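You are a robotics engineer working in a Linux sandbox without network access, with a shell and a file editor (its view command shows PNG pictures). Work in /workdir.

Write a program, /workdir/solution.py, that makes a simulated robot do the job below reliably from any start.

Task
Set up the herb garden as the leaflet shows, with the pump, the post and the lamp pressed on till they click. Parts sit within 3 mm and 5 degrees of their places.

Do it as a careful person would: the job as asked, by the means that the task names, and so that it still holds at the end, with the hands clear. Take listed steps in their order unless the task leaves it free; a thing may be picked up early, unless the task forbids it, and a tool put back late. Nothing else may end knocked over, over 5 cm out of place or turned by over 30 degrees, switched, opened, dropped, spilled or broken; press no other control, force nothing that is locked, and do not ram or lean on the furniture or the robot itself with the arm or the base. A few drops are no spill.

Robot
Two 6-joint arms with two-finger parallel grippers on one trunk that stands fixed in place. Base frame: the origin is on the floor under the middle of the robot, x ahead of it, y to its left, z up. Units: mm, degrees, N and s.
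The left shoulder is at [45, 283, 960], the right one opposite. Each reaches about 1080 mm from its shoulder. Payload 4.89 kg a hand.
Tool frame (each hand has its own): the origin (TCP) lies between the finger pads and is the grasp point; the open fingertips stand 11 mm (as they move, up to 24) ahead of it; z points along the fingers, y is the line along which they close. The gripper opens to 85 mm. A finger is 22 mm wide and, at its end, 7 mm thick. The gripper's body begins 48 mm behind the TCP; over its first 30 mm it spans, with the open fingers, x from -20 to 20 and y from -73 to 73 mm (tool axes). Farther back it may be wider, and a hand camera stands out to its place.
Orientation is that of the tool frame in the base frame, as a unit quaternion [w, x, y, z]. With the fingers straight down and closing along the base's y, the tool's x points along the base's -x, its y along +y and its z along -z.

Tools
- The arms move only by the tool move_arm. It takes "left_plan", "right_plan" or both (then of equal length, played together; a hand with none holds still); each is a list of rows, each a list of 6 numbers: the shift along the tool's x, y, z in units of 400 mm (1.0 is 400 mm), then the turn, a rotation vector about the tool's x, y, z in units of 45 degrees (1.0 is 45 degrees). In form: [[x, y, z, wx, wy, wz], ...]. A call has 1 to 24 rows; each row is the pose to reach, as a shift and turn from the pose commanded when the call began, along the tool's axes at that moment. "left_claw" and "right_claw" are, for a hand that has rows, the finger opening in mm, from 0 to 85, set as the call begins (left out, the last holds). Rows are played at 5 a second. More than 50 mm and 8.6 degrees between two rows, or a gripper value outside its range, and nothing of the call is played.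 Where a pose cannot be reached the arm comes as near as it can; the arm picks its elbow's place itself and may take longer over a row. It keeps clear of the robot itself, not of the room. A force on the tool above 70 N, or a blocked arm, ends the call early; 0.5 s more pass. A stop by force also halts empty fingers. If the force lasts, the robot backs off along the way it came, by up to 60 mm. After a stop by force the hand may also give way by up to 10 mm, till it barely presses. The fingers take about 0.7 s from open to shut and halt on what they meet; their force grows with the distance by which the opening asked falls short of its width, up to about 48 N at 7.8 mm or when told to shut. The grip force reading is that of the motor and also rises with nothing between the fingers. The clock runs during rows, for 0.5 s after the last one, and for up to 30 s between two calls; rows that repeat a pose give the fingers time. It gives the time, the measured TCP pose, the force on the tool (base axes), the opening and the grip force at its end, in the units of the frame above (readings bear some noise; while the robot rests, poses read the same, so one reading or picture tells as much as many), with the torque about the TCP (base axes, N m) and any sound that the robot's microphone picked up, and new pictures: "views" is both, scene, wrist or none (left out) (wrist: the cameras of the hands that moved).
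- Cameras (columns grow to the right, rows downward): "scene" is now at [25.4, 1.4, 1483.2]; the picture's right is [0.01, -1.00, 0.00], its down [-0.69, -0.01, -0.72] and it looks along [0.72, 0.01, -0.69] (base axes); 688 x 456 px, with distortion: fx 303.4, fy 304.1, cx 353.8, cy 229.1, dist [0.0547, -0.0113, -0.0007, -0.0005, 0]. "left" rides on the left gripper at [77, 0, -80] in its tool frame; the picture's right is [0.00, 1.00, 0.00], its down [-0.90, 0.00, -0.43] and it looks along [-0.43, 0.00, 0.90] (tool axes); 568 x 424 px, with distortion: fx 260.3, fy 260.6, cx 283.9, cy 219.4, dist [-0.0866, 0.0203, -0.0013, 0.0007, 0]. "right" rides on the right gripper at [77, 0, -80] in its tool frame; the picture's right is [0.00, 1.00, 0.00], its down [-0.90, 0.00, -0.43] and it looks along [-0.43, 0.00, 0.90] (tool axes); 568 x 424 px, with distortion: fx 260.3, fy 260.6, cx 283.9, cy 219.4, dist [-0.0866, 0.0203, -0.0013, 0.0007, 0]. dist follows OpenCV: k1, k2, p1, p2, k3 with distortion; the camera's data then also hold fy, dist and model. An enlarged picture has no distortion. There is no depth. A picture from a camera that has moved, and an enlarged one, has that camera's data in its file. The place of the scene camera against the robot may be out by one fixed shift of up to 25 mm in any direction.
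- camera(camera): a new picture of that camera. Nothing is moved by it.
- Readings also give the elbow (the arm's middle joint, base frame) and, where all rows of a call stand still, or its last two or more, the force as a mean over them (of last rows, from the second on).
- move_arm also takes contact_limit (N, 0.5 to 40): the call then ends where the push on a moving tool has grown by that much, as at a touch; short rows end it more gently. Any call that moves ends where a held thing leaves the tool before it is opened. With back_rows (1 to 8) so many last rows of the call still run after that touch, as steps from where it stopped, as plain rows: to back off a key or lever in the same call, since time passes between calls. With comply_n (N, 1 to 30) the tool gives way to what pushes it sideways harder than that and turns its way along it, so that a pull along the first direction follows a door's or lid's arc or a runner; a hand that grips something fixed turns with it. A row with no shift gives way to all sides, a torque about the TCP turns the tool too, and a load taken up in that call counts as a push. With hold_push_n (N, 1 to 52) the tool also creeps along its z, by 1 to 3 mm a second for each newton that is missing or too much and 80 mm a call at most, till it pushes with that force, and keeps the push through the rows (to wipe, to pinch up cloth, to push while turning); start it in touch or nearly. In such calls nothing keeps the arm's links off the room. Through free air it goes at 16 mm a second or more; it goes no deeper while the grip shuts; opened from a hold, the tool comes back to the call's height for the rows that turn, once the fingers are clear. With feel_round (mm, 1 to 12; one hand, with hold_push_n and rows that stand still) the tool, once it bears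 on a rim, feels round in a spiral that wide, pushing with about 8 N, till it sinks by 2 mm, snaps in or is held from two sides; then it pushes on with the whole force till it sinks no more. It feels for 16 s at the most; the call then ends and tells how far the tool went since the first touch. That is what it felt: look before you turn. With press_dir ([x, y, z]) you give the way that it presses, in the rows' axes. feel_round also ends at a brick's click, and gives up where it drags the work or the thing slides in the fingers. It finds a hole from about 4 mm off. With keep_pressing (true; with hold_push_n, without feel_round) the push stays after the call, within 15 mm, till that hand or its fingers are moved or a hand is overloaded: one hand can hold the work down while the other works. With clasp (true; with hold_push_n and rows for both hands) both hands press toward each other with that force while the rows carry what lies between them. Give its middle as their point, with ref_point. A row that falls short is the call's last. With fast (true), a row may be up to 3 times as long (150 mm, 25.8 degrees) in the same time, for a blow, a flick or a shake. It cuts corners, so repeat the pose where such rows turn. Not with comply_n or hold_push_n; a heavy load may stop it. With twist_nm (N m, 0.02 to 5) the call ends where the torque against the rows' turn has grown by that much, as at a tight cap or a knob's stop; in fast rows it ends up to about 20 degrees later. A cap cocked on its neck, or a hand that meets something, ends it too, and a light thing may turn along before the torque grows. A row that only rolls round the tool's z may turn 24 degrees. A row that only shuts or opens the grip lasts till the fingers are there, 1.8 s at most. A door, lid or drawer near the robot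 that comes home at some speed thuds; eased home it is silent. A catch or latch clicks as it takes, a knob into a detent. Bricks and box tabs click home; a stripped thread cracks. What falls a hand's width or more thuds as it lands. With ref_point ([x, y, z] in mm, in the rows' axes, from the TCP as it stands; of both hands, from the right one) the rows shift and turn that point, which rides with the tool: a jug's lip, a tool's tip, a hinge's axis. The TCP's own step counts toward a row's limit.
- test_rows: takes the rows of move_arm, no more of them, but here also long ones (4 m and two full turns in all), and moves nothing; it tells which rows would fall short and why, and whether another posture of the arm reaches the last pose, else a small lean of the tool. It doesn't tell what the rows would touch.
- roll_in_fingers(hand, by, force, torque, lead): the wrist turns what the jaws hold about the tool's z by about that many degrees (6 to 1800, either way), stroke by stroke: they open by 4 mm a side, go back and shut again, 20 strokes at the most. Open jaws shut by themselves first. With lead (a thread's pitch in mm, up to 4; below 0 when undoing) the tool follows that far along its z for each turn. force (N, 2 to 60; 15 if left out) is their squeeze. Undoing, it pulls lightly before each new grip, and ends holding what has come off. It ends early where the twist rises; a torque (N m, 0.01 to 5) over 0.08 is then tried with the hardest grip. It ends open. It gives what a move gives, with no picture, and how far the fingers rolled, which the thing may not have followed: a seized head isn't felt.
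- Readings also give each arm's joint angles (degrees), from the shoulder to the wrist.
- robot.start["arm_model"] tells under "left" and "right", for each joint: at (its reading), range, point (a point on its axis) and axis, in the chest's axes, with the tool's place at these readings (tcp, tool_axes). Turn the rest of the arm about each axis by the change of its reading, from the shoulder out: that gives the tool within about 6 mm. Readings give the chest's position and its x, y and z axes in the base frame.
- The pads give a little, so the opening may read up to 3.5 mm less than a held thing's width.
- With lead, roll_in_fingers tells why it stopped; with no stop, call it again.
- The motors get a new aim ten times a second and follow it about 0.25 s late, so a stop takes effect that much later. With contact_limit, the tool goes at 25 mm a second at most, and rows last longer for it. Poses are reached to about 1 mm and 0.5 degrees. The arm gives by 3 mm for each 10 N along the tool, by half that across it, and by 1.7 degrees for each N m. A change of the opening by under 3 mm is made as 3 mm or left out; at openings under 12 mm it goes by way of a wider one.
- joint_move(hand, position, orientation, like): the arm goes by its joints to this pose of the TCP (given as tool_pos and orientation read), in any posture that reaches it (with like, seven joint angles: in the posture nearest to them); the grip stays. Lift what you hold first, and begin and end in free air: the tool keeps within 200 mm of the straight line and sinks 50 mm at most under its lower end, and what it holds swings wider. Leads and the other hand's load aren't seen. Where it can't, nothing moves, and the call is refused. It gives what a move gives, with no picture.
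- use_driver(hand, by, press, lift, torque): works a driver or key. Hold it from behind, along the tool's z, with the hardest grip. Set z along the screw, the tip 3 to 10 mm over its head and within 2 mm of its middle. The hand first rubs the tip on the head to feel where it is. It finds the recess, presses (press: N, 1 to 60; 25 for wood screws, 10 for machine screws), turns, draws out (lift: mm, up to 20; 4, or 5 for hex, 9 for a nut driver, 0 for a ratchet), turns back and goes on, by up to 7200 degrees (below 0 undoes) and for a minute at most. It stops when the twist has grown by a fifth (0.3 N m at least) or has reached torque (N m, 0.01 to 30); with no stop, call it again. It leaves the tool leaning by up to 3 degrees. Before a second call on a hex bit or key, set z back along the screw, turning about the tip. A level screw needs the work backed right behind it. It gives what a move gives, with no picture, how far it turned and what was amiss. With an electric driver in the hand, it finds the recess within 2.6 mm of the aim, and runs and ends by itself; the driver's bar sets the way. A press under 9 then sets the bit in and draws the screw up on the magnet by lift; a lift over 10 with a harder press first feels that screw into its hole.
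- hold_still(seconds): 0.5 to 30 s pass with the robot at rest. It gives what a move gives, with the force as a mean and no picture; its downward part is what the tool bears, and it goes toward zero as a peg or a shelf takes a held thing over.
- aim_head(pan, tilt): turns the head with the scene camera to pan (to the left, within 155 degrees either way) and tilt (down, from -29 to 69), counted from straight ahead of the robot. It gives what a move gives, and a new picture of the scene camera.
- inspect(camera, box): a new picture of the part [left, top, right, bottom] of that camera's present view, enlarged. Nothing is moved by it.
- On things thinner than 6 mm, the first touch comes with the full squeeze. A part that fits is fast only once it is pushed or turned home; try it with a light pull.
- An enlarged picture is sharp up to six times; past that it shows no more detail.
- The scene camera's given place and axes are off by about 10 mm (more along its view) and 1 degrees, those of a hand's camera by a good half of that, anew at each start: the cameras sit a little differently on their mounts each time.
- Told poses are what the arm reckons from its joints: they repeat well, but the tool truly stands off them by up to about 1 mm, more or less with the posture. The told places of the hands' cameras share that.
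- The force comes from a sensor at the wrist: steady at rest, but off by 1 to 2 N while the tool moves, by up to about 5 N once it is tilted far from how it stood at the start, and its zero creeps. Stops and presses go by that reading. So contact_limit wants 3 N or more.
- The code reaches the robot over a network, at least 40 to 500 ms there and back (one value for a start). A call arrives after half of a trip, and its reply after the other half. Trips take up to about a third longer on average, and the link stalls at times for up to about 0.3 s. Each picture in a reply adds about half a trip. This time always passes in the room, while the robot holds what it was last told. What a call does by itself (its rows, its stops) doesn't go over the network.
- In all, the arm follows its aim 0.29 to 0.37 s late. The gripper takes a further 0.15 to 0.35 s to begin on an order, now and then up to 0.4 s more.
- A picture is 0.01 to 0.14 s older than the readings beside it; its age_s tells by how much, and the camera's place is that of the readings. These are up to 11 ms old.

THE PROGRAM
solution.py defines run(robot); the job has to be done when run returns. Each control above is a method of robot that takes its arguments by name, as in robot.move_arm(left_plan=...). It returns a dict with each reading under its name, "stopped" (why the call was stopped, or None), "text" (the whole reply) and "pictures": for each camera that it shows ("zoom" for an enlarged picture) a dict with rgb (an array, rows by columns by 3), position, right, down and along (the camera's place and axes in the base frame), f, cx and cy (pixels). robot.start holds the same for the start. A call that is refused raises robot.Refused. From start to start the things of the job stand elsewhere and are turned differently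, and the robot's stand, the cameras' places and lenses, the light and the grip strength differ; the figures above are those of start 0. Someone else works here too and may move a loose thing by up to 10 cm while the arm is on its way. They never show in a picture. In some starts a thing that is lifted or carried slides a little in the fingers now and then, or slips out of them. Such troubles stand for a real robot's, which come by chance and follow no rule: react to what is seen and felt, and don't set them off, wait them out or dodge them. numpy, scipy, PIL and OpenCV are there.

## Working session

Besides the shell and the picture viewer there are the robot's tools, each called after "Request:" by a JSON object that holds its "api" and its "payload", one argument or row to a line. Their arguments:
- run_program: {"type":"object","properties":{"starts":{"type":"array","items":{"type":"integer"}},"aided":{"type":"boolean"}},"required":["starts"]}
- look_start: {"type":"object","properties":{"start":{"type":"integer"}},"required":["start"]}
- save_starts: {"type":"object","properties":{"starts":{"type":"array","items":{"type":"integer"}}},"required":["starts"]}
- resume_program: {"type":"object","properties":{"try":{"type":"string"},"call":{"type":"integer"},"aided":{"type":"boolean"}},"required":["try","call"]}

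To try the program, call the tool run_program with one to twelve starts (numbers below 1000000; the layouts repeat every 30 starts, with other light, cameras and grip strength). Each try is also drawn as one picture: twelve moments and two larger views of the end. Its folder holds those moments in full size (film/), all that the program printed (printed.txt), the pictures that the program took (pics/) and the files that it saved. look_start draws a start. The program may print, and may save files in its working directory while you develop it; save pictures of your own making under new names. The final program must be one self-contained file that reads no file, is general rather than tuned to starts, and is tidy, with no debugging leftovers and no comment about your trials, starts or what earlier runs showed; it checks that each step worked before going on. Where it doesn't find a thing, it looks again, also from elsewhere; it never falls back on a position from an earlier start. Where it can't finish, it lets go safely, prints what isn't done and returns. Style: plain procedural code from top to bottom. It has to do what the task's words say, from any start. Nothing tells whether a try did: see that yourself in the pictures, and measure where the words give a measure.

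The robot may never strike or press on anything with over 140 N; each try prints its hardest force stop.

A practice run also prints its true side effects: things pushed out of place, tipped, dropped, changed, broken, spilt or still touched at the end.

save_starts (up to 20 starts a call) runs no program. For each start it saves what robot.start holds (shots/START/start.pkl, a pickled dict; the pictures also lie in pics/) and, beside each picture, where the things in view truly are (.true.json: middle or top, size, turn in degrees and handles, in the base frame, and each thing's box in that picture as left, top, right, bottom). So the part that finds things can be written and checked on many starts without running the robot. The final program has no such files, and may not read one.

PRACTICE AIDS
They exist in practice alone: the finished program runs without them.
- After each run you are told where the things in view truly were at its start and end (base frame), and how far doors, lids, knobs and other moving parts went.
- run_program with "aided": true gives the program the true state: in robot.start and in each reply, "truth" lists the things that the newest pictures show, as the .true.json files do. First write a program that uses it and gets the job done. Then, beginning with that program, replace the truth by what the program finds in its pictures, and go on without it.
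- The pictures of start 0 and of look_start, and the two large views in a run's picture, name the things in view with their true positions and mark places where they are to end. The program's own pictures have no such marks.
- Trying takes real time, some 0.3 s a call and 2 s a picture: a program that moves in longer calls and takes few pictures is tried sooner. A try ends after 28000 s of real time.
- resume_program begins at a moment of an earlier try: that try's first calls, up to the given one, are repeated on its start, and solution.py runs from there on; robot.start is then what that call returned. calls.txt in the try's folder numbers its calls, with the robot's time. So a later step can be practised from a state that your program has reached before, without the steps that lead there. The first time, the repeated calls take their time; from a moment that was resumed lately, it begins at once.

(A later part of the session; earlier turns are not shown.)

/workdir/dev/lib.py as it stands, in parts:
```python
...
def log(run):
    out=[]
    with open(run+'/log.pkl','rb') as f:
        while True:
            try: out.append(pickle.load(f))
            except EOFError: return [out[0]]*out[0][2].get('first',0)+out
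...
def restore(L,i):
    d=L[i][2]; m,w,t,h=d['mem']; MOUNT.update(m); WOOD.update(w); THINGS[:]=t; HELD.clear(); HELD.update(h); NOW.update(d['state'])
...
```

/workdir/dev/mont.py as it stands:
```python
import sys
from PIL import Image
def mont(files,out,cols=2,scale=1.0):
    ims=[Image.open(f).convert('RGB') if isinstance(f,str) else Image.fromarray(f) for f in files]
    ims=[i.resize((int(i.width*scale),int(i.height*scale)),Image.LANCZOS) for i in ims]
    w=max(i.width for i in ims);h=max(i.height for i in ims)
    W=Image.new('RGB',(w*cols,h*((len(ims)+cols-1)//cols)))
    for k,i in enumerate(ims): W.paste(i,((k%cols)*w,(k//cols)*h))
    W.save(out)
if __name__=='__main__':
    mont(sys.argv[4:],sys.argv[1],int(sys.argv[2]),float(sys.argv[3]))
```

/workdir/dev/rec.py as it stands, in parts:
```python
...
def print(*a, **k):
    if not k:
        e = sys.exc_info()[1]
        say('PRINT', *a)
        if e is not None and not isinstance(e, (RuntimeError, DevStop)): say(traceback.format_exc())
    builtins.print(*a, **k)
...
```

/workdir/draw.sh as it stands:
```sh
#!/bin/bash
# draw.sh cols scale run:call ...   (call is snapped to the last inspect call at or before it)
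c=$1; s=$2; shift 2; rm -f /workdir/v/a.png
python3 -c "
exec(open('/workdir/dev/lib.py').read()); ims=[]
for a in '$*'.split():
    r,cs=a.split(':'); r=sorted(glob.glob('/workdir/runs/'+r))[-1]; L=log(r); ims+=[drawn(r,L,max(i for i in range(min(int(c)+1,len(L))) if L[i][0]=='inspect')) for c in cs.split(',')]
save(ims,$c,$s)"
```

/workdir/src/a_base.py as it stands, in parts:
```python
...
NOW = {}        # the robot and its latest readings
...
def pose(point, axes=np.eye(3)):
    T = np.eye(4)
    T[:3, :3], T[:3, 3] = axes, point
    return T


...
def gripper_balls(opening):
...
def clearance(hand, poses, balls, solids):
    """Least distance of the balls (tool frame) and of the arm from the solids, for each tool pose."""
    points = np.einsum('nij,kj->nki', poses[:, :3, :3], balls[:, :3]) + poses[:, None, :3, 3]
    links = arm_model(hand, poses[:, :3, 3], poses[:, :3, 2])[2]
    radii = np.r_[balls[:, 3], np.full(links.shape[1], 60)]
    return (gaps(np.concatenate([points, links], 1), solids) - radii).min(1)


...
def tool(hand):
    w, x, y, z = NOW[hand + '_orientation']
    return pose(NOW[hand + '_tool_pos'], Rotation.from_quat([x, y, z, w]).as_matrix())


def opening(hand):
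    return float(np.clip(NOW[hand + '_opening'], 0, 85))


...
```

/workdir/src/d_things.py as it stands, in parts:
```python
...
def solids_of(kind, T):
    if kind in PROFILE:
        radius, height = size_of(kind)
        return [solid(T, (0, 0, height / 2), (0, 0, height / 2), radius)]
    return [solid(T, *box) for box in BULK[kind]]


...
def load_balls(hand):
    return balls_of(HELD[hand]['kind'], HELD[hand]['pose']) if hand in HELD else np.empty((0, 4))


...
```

```bash
cd /workdir; export OMP_NUM_THREADS=1; cat > dev/q7.py <<'E'
exec(open('/workdir/dev/lib.py').read())
run=sys.argv[1]; L=log(run); kind=sys.argv[4]; P0=np.array([float(x) for x in sys.argv[5].split(',')])
for i in range(int(sys.argv[2]),int(sys.argv[3])):
    nm,kw,d=L[i]
    if nm!='move_arm': print(i,nm,d.get('heard'), '%.1f'%d['state']['time']); continue
    restore(L,i); NOW.update(L[i-1][2]['state'])
    h='left' if 'left_plan' in kw else 'right'; T=tool(h)
    P=np.array([T@pose(np.array(r[:3])*400,Rotation.from_rotvec(np.array(r[3:])*45,degrees=True).as_matrix()) for r in kw[h+'_plan']])
    sol=solids_of(kind,pose(P0))
    B=np.vstack([gripper_balls(opening(h)),load_balls(h)]); c=clearance(h,P,B,sol)
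    print(i,h,len(P),'t %.1f'%(d['state']['time']),'min clear %.1f'%c.min(),d.get('heard'),np.array(d['state'][h+'_tool_pos']), d.get('stopped'))
E
python3 dev/q7.py runs/035_start171 124 138 yellow 673.8,-135,730; python3 dev/q7.py runs/035_start153 112 228 plug 612,-209,730 | awk '$0~/thud/ || ($7<30 && $6=="min")|| ($8<30 && $6=="min")'
```

```text
124 right 3 t 358.5 min clear 15.1 None [ 664.1 -199.7  801.4] None
125 right 7 t 360.9 min clear 22.6 None [ 663.9 -199.7  831.4] None
126 right 19 t 366.0 min clear 35.3 None [868.2 -16.6 931.2] None
127 inspect None 366.0
128 right 2 t 368.3 min clear 203.9 None [868.  -15.7 906.7] None
129 right 21 t 373.6 min clear 182.1 None [868.1 -15.8 854.7] None
130 right 10 t 377.0 min clear 181.9 None [868.4 -15.6 909.7] None
131 inspect None 377.0
132 right 18 t 382.9 min clear 46.0 None [ 669.2 -136.3  857.1] None
133 inspect None 382.9
134 right 5 t 385.7 min clear 60.8 thud, thud [ 695.6 -171.6  904.7] None
135 inspect None 385.7
136 right 11 t 389.6 min clear 110.2 None [ 752.9 -154.   885.2] None
137 inspect None 389.6
116 right 15 t 282.1 min clear 71.2 thud [ 690.7 -171.5  930.2] stopped in row 8 (right hand): the held thing left the tool; the commanded pose is now the measured one
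117 right 10 t 285.3 min clear 125.1 thud [ 691.2 -171.9  985.1] None
127 right 13 t 310.4 min clear 29.6 None [ 621.4 -270.   801.6] None
128 right 3 t 312.4 min clear 29.5 None [ 621.4 -270.   801.7] None
143 right 13 t 345.9 min clear 8.6 None [ 613.7 -258.9  777.4] stopped in row 10 (right hand): the force on the tool changed by as much as was asked; the commanded pose now lies on the row's line, as far along as the tool got
144 right 3 t 347.3 min clear 18.9 None [ 613.5 -259.1  777.4] None
145 right 6 t 349.3 min clear 22.8 None [ 591.8 -276.6  824.5] None
158 right 13 t 371.6 min clear 14.1 None [ 630.1 -247.3  771.2] None
159 right 3 t 373.6 min clear 14.1 None [ 630.  -247.3  771.2] None
160 right 7 t 375.8 min clear -6.8 None [ 629.9 -247.3  801.7] None
162 right 16 t 385.1 min clear 2.0 None [ 779.4 -139.3  929.9] None
```

```bash
cd /workdir; export OMP_NUM_THREADS=1; ./draw.sh 3 0.7 035_start171:123,128,132,134,136,138
```

```text
(no output)
```

View /workdir/v/a.png

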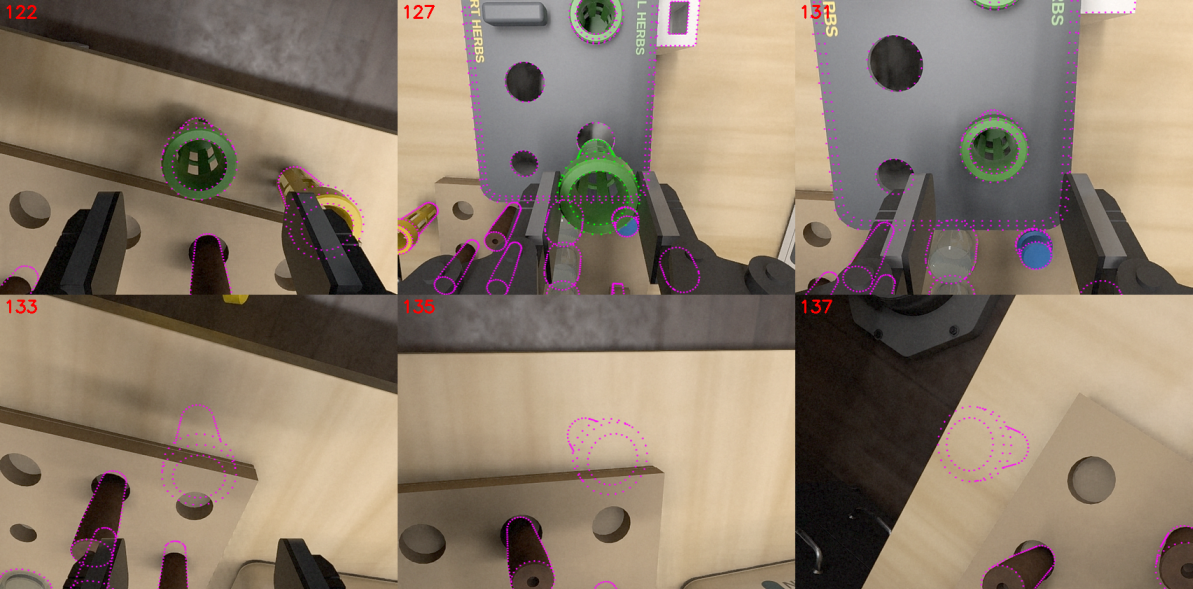

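```bash
cd /workdir; export OMP_NUM_THREADS=1; ./draw.sh 3 0.7 035_start153:141,143,156,158,162,166; python3 dev/q7.py runs/035_start153 156 175 plug 612,-209,730
```

```text
156 right 6 t 367.5 min clear 37.0 None [ 629.2 -249.5  827.8] None
157 inspect None 367.5
158 right 13 t 371.6 min clear 14.1 None [ 630.1 -247.3  771.2] None
159 right 3 t 373.6 min clear 14.1 None [ 630.  -247.3  771.2] None
160 right 7 t 375.8 min clear -6.8 None [ 629.9 -247.3  801.7] None
161 inspect None 375.8
162 right 16 t 385.1 min clear 2.0 None [ 779.4 -139.3  929.9] None
163 right 2 t 386.3 min clear 172.5 None [ 779.4 -140.4  929.7] None
164 left 14 t 389.9 min clear 321.0 None [ 778.6   -8.8 1028.8] None
165 left 3 t 391.3 min clear 279.7 None [ 780.1  -38.6 1002.6] None
166 inspect None 391.3
167 left 3 t 393.0 min clear 250.5 None [778.9 -64.2 977.8] None
168 inspect None 393.0
169 left 10 t 396.1 min clear 223.0 None [779.8 -89.1 955.2] None
170 left 3 t 397.9 min clear 223.6 None [780.  -88.9 955.3] None
171 right 3 t 399.7 min clear 172.4 None [ 780.1 -140.2  930. ] None
172 right 11 t 402.7 min clear 178.3 None [ 779.1 -230.3  993.2] None
173 right 24 t 408.9 min clear 249.3 None [ 457.2 -323.5 1175.4] None
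174 right 4 t 410.6 min clear 309.2 None [ 489.8 -339.9 1089.6] None
```

View /workdir/v/a.png

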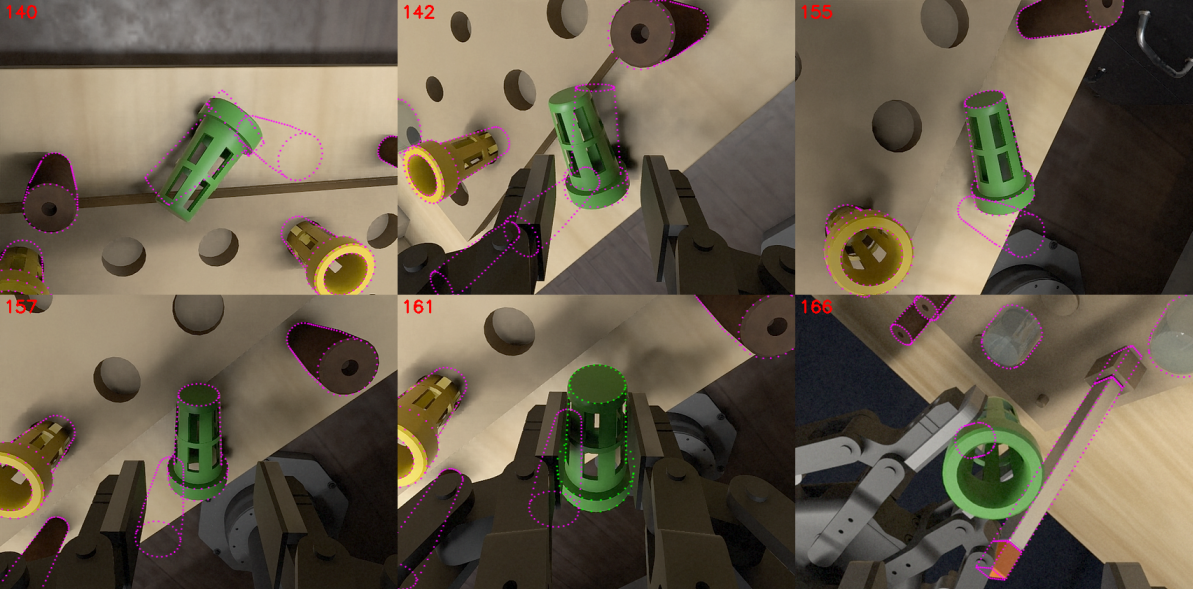

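```bash
cd /workdir; cat src/b_camera.py src/c_fit.py src/d_things.py
```

```text
# ---------------------------------------------------------------- cameras and edge fitting

DRAWN_MOUNT = shift(77, 0, -80) @ turn('y', -25.5) @ turn('z', 90)
# Slack of a fit: how far a pose may move along and about its own axes.
FREE, FIXED = 50, .001
LEVELLED, LYING, TUMBLED = (FREE, FREE, 1, .1, .1, FREE), (FREE, FREE, 2, 1, 1, FREE), (FREE, FREE, FREE, 8, 8, 8)
# Reaches of a fit: the pixels within which edges are sought, round by round.
ROUGH, CLOSE = (9, 7, 5, 4, 3, 2, 1.5), (12, 8, 5, 3, 2, 1.5)


def camera(picture):
    return picture['tool'] @ MOUNT[picture['hand']]


def project(picture, points):
    d = apply(inv(camera(picture)), points)
    return (d[..., :2] / np.maximum(d[..., 2:], 1) * picture['f'] + picture['centre']).astype('f4')


def sample(image, pixels):
    """Image values at any array of pixel positions; NaN outside the image."""
    rows = pixels.reshape(-1, 2)
    padded = np.resize(rows, (len(rows) // 1024 + 1, 1024, 2)).astype('f4')
    values = cv2.remap(image, padded, None, cv2.INTER_LINEAR, borderValue=(np.nan,) * 4)
    return values.reshape((-1,) + image.shape[2:])[:len(rows)].reshape(pixels.shape[:-1] + image.shape[2:])


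def pixels_of(rgb):
    """The parts of a picture that depend on its pixels."""
    return {'rgb': rgb, 'soft': cv2.GaussianBlur(np.sqrt(rgb + 4), (0, 0), .8), 'maps': {}}


def prepared(hand, shot):
    return dict(pixels_of(shot['rgb'].astype('f4')), hand=hand, tool=tool(hand),
                f=shot['f'], centre=np.array([shot['cx'], shot['cy']]))


def coarser(picture, target, pixels):
    """The picture reduced so that a millimetre at the target spans no more than some pixels."""
    k = min(pixels * norm(camera(picture)[:3, 3] - target) / picture['f'], 1)
    rgb = cv2.resize(picture['rgb'], None, fx=k, fy=k, interpolation=cv2.INTER_AREA)
    return dict(picture, **pixels_of(rgb), f=picture['f'] * k, centre=(picture['centre'] + .5) * k - .5)


def blanked(picture, bodies):
    """The picture without the pixels that some convex bodies (arrays of points) cover."""
    cover = np.zeros(picture['rgb'].shape[:2], 'u1')
    for points in bodies:
        points = points[apply(inv(camera(picture)), points)[:, 2] > 10]
        if len(points) > 2:
            cv2.fillConvexPoly(cover, cv2.convexHull(project(picture, points).astype('i4')), 1)
    blank = np.where(cv2.dilate(cover, np.ones((5, 5))) > 0, np.nan, 1).astype('f4')[..., None]
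    return dict(picture, rgb=picture['rgb'] * blank, soft=picture['soft'] * blank, maps={})


def finger_bodies(T, width):
    tip, y = fingertip(width), width / 2
    corners = np.array([(11, y, tip - 3), (7, y, tip - 1), (11, y + 7, tip - 3), (11, y, tip - 38),
                        (8, y + 14, tip - 21), (14, y + 20, tip - 45), (18, y + 24, tip - 60), (14, y, tip - 60)])
    return [apply(T, np.vstack([corners * (1, side, 1), corners * (-1, side, 1)])) for side in (1, -1)]


def without(picture, things):
    return blanked(picture, [body for thing in things for body in bodies_of(thing['kind'], thing['pose'])])


def unhidden(picture, thing):
    """The picture without whatever stands between the camera and a round part."""
    points = bodies_of(thing['kind'], thing['pose'])[0][::4]
    rays = points[:, None] + unit(camera(picture)[:3, 3] - points)[:, None] * np.arange(2, 220, 2.5)[:, None]
    hiding = [body for other in THINGS if other is not thing and other['kind'] != 'corner'
              for box, body in zip(solids_of(other['kind'], other['pose']), bodies_of(other['kind'], other['pose']))
              if body[:, 2].max() > middle_of(thing['kind'], thing['pose'])[2] + 5 and gaps(rays, [box]).min() < 0]
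    return blanked(picture, hiding)


def without_load(picture):
    load = HELD.get(picture['hand'])
    return blanked(picture, bodies_of(load['kind'], picture['tool'] @ load['pose'])) if load else picture


def snap(hand, target, span, fingers=False):
    """An enlarged picture from a hand's camera that covers span mm around the target."""
    lens = NOW['robot'].start['pictures'][hand]
    size = np.array(lens['rgb'].shape[1::-1], float)
    d = apply(inv(tool(hand) @ MOUNT[hand]), target)
    half = size / 2 * np.clip(span / d[2] * lens['f'] / size[0], 1 / 6, 1)
    middle = np.clip(d[:2] / d[2] * lens['f'] + [lens['cx'], lens['cy']], half, size - half)
    box = [int(round(v)) for v in np.r_[middle - half, middle + half]]
    picture = prepared(hand, act('inspect', camera=hand, box=box)['pictures']['zoom'])
    return picture if fingers else blanked(picture, finger_bodies(tool(hand), opening(hand)))


def aimed(target, distance, orientation):
    """The tool pose from which the camera sees the target clear of the fingers."""
    seen = apply(DRAWN_MOUNT @ turn('x', 12), (0, 0, distance))
    return pose(target) @ orientation @ pose(-seen)


def look(hand, target, distance, span, count, earlier=()):
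    """Pictures of a target from reachable, unobstructed viewpoints that differ from each other and earlier ones."""
    leans = [np.eye(4)] + [turn('z', a) @ turn('y', b) @ turn('z', -a) for a in range(0, 360, 45) for b in (14, 28, 42)]
    poses = np.array([aimed(target, distance * k, lean @ pointing_down(yaw))
                      for k in (1, 1.3) for lean in leans for yaw in range(0, 360, 30)])
    poses = poses[reachable(hand, poses, 5, 150)]
    solids = surroundings(hand)
    poses = poses[clearance(hand, poses, np.vstack([gripper_balls(85), load_balls(hand)]), solids + [CLUTTER]) > 15]
    if not len(poses):
        raise RuntimeError('the %s camera cannot get a view' % hand)
    eyes = (poses @ DRAWN_MOUNT)[:, :3, 3]
    sight = gaps(target + unit(eyes - target)[:, None] * np.arange(60, 200, 15)[:, None], solids).min(1)
    merit = np.minimum(sight, 25) - .05 * norm(eyes - target, axis=1)
    merit -= np.maximum(angle_between(eyes - target, UP) - 28, 0)
    pictures = []
    for _ in range(count):
        novelty = np.full(len(poses), 55.)
        for other in list(earlier) + pictures:
            apart = angle_between(eyes - target, camera(other)[:3, 3] - target)
            novelty = np.minimum(novelty, apart + .2 * angle_between(poses[:, :3, 0], other['tool'][:3, 0]))
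        spins = wrist_spin(hand, np.vstack([poses, [tool(hand)]]))
        effort = .03 * np.abs(spins[:-1] - spins[-1]) + .01 * norm(poses[:, :3, 3] - tool(hand)[:3, 3], axis=1)
        travel(hand, poses[np.argmax(merit + novelty - effort)], None if hand in HELD else 85)
        pictures.append(without_load(snap(hand, target, span)))
    return pictures


# ---------------------------------------------------------------- outlines: rows of (point, tangent) in a thing's frame

def line(start, end, step=5):
    start, end = np.array(start, float), np.array(end, float)
    count = max(2, int(norm(end - start) / step))
    shares = (np.arange(count)[:, None] + .5) / count
    return np.c_[start + shares * (end - start), np.tile(unit(end - start), (count, 1))]


def ring(centre, radius, count=20):
    angle = (np.arange(count) + .5) * 2 * np.pi / count
    outward = np.c_[np.cos(angle), np.sin(angle), 0 * angle]
    return np.c_[centre + radius * outward, np.cross(UP, outward)]


def frame(centre, a, b, radius=0, step=5):
    """A level rectangle with half sides a and b and rounded corners."""
    rows = [line((radius - a, s * b, 0), (a - radius, s * b, 0), step) for s in (1, -1)]
    rows += [line((s * a, radius - b, 0), (s * a, b - radius, 0), step) for s in (1, -1)]
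    if radius:
        corners = ring(0, radius, 16)
        corners[:, :2] += np.sign(corners[:, :2]) * [a - radius, b - radius]
        rows.append(corners)
    return np.vstack(rows) + np.r_[centre, 0, 0, 0]


FINGER = np.vstack([line(a, b, 1.5) for a, b in [
    ((-10.4, 42.8, -25.7), (-10.4, 42.8, -1.7)), ((7.6, 42.35, 9.3), (-2.4, 42.35, 9.3)),
    ((11.6, 44, 6.8), (11.6, 48, 6.8)), ((11.6, 49.2, 4.3), (11.6, 49.2, -1.7)),
    ((7.6, 56.15, -13.7), (7.6, 56.15, -24.7)), ((-10.4, 43.3, -27.2), (-10.4, 44.7, -27.2))]])
FINGERS = np.vstack([FINGER, FINGER * [1, -1, 1, 1, -1, 1]])


def nearest_edges(picture, T, rows, reach):
    """For each outline row: its normal in the picture, the pixels along it to a clear edge, and that edge's weight."""
    pixels = project(picture, apply(T, rows[:, :3]))
    along = unit(project(picture, apply(T, rows[:, :3] + rows[:, 3:] / 2)) - pixels)
    facing = norm(np.cross(rows[:, 3:], unit(apply(inv(T), camera(picture)[:3, 3]) - rows[:, :3])), axis=1)
    normals = along[:, ::-1] * [1, -1]
    steps = np.arange(-np.ceil(reach) - 1, np.ceil(reach) + 1.1, .5)
    spots = pixels[:, None] + steps[:, None] * normals[:, None]
    profile = sum(sample(picture['soft'], spots + k * along[:, None]) for k in (-1.5, 0, 1.5)) / 3
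    slope = norm(profile[:, 2:] - profile[:, :-2], axis=2)
    seen = facing * np.isfinite(slope[:, slope.shape[1] // 2])
    slope = np.nan_to_num(slope, nan=99)
    before, middle, after = slope[:, :-2], slope[:, 1:-1], slope[:, 2:]
    peaks = (middle > before) * (middle >= after) * (middle < 99)
    merit = np.sqrt(middle) * peaks * np.exp(-.5 * (steps[2:-2] / reach) ** 2)
    best = np.arange(len(rows)), merit.argmax(1)
    bend = np.minimum((before - 2 * middle + after)[best], -1e-6)
    offsets = steps[2:-2][best[1]] + .25 * (before - after)[best] / bend
    return normals, offsets, seen * (merit[best] > 0) * np.clip((middle[best] - .08) / .3, 0, 1), seen


def edge_equations(picture, T, rows, reach):
    """Weighted linear equations for a small shift and turn of a thing in its own frame."""
    normals, offsets, weights, _ = nearest_edges(picture, T, rows, reach)
    relative = inv(camera(picture)) @ T
    d = apply(relative, rows[:, :3])
    pull = picture['f'] / d[:, 2:] * np.c_[normals, -(normals * d[:, :2]).sum(1) / d[:, 2]] @ relative[:3, :3]
    return np.c_[pull, np.radians(np.cross(rows[:, :3], pull))], offsets, weights


def robust_step(matrix, offsets, weights, slack, so_far, reach):
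    """Solve edge equations, with less and less regard for the edges that do not agree."""
    prior, step = 1 / np.square(slack), 0 * so_far
    for scale in reach * np.array([1, .6, .4, .3, .3]):
        weighted = matrix.T * weights / (1 + ((offsets - matrix @ step) / scale) ** 2) / 4
        step = np.linalg.solve(weighted @ matrix + np.diag(prior), weighted @ offsets - prior * so_far)
    return step


def motion(step):
    return pose(step[:3], Rotation.from_rotvec(step[3:], degrees=True).as_matrix())


def refine(pictures, T, outline, slack, reaches=(6, 4, 3, 2, 1.5)):
    """Fit a pose to the edges in the pictures."""
    total = np.zeros(6)
    for reach in reaches:
        parts = [edge_equations(p, T, outline(apply(inv(T), camera(p)[:3, 3])), reach) for p in pictures]
        step = robust_step(*(np.concatenate(column) for column in zip(*parts)), slack, total, reach)
        total += step
        T = T @ motion(step)
    return T


def support(pictures, T, outline):
    """The share of an outline that lies on clear edges."""
    hits, total = 0, 1e-9
    for p in pictures:
        _, offsets, weights, seen = nearest_edges(p, T, outline(apply(inv(T), camera(p)[:3, 3])), 1.5)
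        hits, total = hits + (weights * np.exp(-.5 * offsets ** 2)).sum(), total + seen.sum()
    return hits / max(total, 20)


def match_fingers(picture):
    """Find where the camera sits on its mount from the look of the open fingers."""
    hand = picture['hand']
    MOUNT[hand] = DRAWN_MOUNT
    view = apply(inv(DRAWN_MOUNT), FINGERS[:, :3])
    inner = apply(inv(DRAWN_MOUNT), np.where(FINGERS[:, 1:2] > 0, 1, -1) * [0, 47, 0] + [2, 0, -10])
    inward = np.cross(view, FINGERS[:, 3:] @ DRAWN_MOUNT[:3, :3])
    inward = unit(inward * (inward * (inner - view)).sum(1, keepdims=True))
    moves = grid(np.arange(-18, 18.1), np.arange(-18, 18.1), np.arange(-18, 18.1, 3))
    light = np.minimum(picture['soft'].mean(2), 9)
    outside, inside = (sample(light, project(picture, apply(camera(picture), view + k * inward - moves[:, None])))
                       for k in (-1.2, 1.2))
    MOUNT[hand] = DRAWN_MOUNT @ pose(moves[np.argmax(np.nan_to_num(outside - inside).mean(1))])
    seen = refine([picture], picture['tool'], lambda eye: FINGERS, [FREE] * 3 + [2] * 3, (6, 4, 3, 2, 2))
    MOUNT[hand] = inv(seen) @ camera(picture)
    return support([picture], picture['tool'], lambda eye: FINGERS)

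# ---------------------------------------------------------------- the things
# Tank, deck and lamp share their axes when assembled: x along the tank, y toward the socket.
# Their origins lie in the middle of the rim, of the plate's top and of the lamp bar's top.
# A round part and the post have their origin in the middle of the foot.

LEVEL = {'tank': 824.2, 'deck': 754.5, 'rack': 748.2, 'card': 735.}
SOCKET = np.array([0., 80., 0.])
HOLDER = shift(0, 90, -13)      # the post in the rack
OVERTURNED = shift(0, 0, -12) @ turn('y', 180)      # the lamp upside down, with its bar where it was
HOLES = [(-85, 24), (0, 24), (85, 24), (-42.5, -26), (42.5, -26)]
FILL_HOLE = (103, -30)
# Places in the tank's frame, and how far a part's foot ends below the deck's top.
PLACE = {'pump': (-100.3, -27.4, -81.8), 'deck': (0, 0, 4.5), 'post': (0, 80, -34.2), 'lamp': (0, 0, 180.3)}
SUNK = {'green': 48, 'yellow': 48, 'plug': 44, 'dome': 0, 'cap': 12}
# Shapes: radius and height along a round part and of circles that show on it, boxes, and the edges of flat tops.
BASKET = [(9.7, 0), (13.5, 48), (17, 48), (17, 57.5)]
PROFILE = {'green': BASKET, 'yellow': BASKET,
           'plug': [(6.3, 0), (7.75, 1.8), (10.3, 44), (10.3, 64)],
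           'dome': [(20, 0), (19.6, 23), (18.6, 27.5), (16.7, 31), (13, 33.5), (8, 35)],
           'cap': [(7.4, 0), (9.4, 3), (9.8, 12), (15, 12), (15, 14), (12.5, 14.5), (12.5, 27.5)],
           'pump': [(17, 0), (17, 39.5), (14, 41), (14, 66), (12, 68)]}
MARKS = {'green': [(12, 58)], 'yellow': [(12, 58)], 'plug': [], 'dome': [(18.6, 0)], 'cap': [],
         'pump': [(17, 27), (12, 68)]}
BLOCKS = {'lamp': [((0, 0, -6), (119.5, 24.5, 5.5)), ((0, 58, -8), (15.6, 33.5, 6.5)), ((0, 80, -24.2), (16, 12, 9.7))],
          'post': [((0, 0, 190), (10, 6, 10)), ((0, 0, 107.5), (10, 6, 72.5)), ((0, 0, 18.25), (10, 6, 16.75))]}
SOCKET_TOP = np.vstack([frame(SOCKET, 10.2, 6.2, 0, 2), line((-18, 93, 0), (18, 93, 0), 3)]
                       + [line((x, 68, 0), (x, 93, 0), 3) for x in (-18, 18)])
FLAT = {'tank': np.vstack([frame((0, 0, 0), 135, 65, 15), frame((0, 0, 0), 132, 62, 12), SOCKET_TOP]),
        'socket': SOCKET_TOP, 'seat': ring(PLACE['pump'], 20, 56),
        'deck': np.vstack([frame((0, 0, 0), 135, 65, 15, 8), ring(FILL_HOLE + (0,), 10.2)]
                          + [ring(h + (0,), 13.75) for h in HOLES]),
        'rack': np.vstack([frame((0, 0, 0), 140, 125, 0, 8), ring((-108, 90, 0), 10.3, 12)]
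                          + [ring((x, y, 0), r, 8) for x in range(-108, 109, 54) for y, r in ((-95, 12), (-40, 9))]),
        'card': frame((0, 0, 0), 145, 145, 0, 8)}
# Boxes (centre, half sides, corner radius) that the hands keep clear of.
BULK = {'tank': [((0, y, -47), (135, 1.5, 47)) for y in (-63.5, 63.5)]
        + [((x, 0, -47), (1.5, 65, 47)) for x in (-133.5, 133.5)]
        + [((0, 79, -47), (18, 14, 47)), ((0, 0, -90), (135, 65, 4))],
        'deck': [((0, 0, -6), (120, 50, 6), 15), ((0, -26, 8.7), (6, 19, 8.7))],
        'rack': [((0, 0, -9), (140, 125, 9)), ((0, 90, 11), (17, 13, 11)), ((100, 90, 5), (0, 0, 5), 6)],
        'card': [((0, 0, -2), (145, 145, 2))],
        'leaflet': [((148, 0, -30), (152, 214, 34))],
        'corner': [((0, -1020, 0), (3000, 1000, 3000))], **BLOCKS}
# Tops on which a small part may come to rest: half sides and height.
TOPS = {'rack': (140, 125, 0), 'card': (145, 145, 0), 'tank': (132, 62, -88), 'deck': (135, 65, 0)}


def size_of(kind):
    """Largest radius and height of a round part."""
    return np.max(PROFILE[kind], 0)


def middle_of(kind, T):
    """The point by which a thing is looked at."""
    return apply(T, (0, 0, size_of(kind)[1] / 2 if kind in PROFILE else 170 * (kind == 'post')))


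def sight_lines(rows, eye):
    return rows[:, None, :3] + unit(eye - rows[:, :3])[:, None] * np.r_[1, 2:70:2.][:, None]


def round_outline(kind, eye):
    """The edges of a round part that show from an eye in its own frame."""
    radii, heights = np.transpose(PROFILE[kind])
    corners = np.vstack([(0, 0), PROFILE[kind], (0, heights[-1])])
    normals = unit(np.diff(corners, axis=0))[:, ::-1] * [1, -1]
    across = ring(0, 1, 28)[:, :3] @ eye
    facing = normals[:, :1] * (across - corners[:-1, :1]) + normals[:, 1:] * (eye[2] - corners[:-1, 1:]) > 0
    rows = [ring((0, 0, z), r, 28) for r, z in MARKS[kind]]
    for k, (r, z) in enumerate(PROFILE[kind]):
        sharp = normals[k, 0] * normals[k + 1, 1] - normals[k, 1] * normals[k + 1, 0] > .9
        rows.append(ring((0, 0, z), r, 28)[(facing[k] != facing[k + 1]) | (sharp & facing[k])])
        cosine = (r - normals[k + 1, 1] * (eye[2] - z) / max(normals[k + 1, 0], 1e-6)) / (norm(eye[:2]) + 1e-6)
        if abs(cosine) < 1 and k + 1 < len(radii) and heights[k + 1] > z + 2:
            for angle in np.arctan2(eye[1], eye[0]) + np.arccos(cosine) * np.array([1, -1]):
                ends = [(a * np.cos(angle), a * np.sin(angle), b) for a, b in corners[k + 1:k + 3]]
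                rows.append(line(*ends, 3))
    rows = np.vstack(rows)
    rays = sight_lines(rows, eye)
    return rows[(norm(rays[..., :2], axis=2) > np.interp(rays[..., 2], heights, radii, 0, 0) - .3).all(1)]


def block_outline(kind, eye):
    """The edges of a thing made of boxes that show from an eye in its own frame."""
    rows = []
    for centre, half in BLOCKS[kind]:
        for axis in range(3):
            for signs in grid((-1, 1), (-1, 1)):
                ends = [centre + np.insert(signs, axis, end) * half for end in (-1, 1)]
                rows.append(line(*ends, min(half[axis] / 4, 4)))
    rows = np.vstack(rows)
    solids = [solid(np.eye(4), *block) for block in BLOCKS[kind]]
    return rows[gaps(sight_lines(rows, eye), solids).min(1) > -.1]


def flat_outline(kind, eye):
    """The edges of a top; for the tank also the pump's seat, for the deck also the plate's lower edges."""
    rows = FLAT[kind]
    if kind in ('tank', 'seat'):
        seat = FLAT['seat']
        at_rim = seat[:, :3] + (eye - seat[:, :3]) * (seat[:, 2:3] / (seat[:, 2:3] - eye[2]))
        seat = seat[(np.abs(at_rim[:, :2]) < (130, 60)).all(1)]
        return seat if kind == 'seat' else np.vstack([rows, seat])
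    if kind == 'deck':
        border = frame((0, 0, -4), 135, 65, 15, 8)
        outward = border[:, :2] - np.clip(border[:, :2], (-120, -50), (120, 50))
        return np.vstack([rows, border[(unit(outward) * (eye - border[:, :3])[:, :2]).sum(1) > .2 * eye[2]]])
    return rows


def outline_of(kind):
    shape = flat_outline if kind in FLAT else round_outline if kind in PROFILE else block_outline
    return lambda eye: shape(kind, eye)


def moved(outline, T):
    """An outline as it appears in a frame in which the thing has the pose T."""
    def rows_from(eye):
        rows = outline(apply(inv(T), eye))
        return np.c_[apply(T, rows[:, :3]), rows[:, 3:] @ T[:3, :3].T]
    return rows_from


def bodies_of(kind, T):
    """Convex bodies, as arrays of points, that cover a thing."""
    if kind in PROFILE:
        return [apply(T, np.vstack([ring((0, 0, z), r, 16)[:, :3] for r, z in PROFILE[kind]]))]
    return [apply(T, box[0] + grid(*[(-1, 1)] * 3) * np.add(box[1], [*box[2:] * 2, 0, 0, 0][:3])) for box in BULK[kind]]


def solids_of(kind, T):
    if kind in PROFILE:
        radius, height = size_of(kind)
        return [solid(T, (0, 0, height / 2), (0, 0, height / 2), radius)]
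    return [solid(T, *box) for box in BULK[kind]]


def balls_of(kind, T):
    """Balls (x, y, z, radius) that fill out a thing."""
    if kind in PROFILE:
        radius, height = size_of(kind)
        points = np.vstack([ring((0, 0, z), radius - 4, 8)[:, :3] for z in np.linspace(4, height - 4, 4)])
    else:
        reaches = [np.maximum(np.add(box[1], [*box[2:] * 2, 0, 0, 0][:3]) - 4, 0) for box in BULK[kind]]
        points = np.vstack([box[0] + grid(*[np.linspace(-r, r, int(r / 22 + 1.9)) for r in reach])
                            for box, reach in zip(BULK[kind], reaches)])
    return np.c_[apply(T, points), np.full(len(points), 4)]


def load_balls(hand):
    return balls_of(HELD[hand]['kind'], HELD[hand]['pose']) if hand in HELD else np.empty((0, 4))


def known(*kinds, fitted=None):
    return [thing for thing in THINGS if (thing['kind'] in kinds or not kinds) and fitted in (None, thing['fitted'])]


def where(kind):
    return known(kind)[0]['pose']


def forget(things):
    THINGS[:] = [thing for thing in THINGS if not any(thing is other for other in things)]


def note(kind, T, fitted=False):
    THINGS.append({'kind': kind, 'pose': T, 'fitted': fitted})
    return THINGS[-1]


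def obstacles(but=()):
    """What the hands have to keep clear of, but for some things; the table comes first."""
    solids = [solid(np.eye(4), (0, 0, TABLE - 50), (3000, 3000, 50 if known('rack') else 260))]
    return solids + [box for thing in THINGS if not any(thing is other for other in but)
                     for box in solids_of(thing['kind'], thing['pose'])]


def surroundings(hand):
    """The obstacles and the other hand."""
    return obstacles() + [solid(tool(OTHER[hand]), (20, 0, -125), (50, 30, 135), 45)]
```

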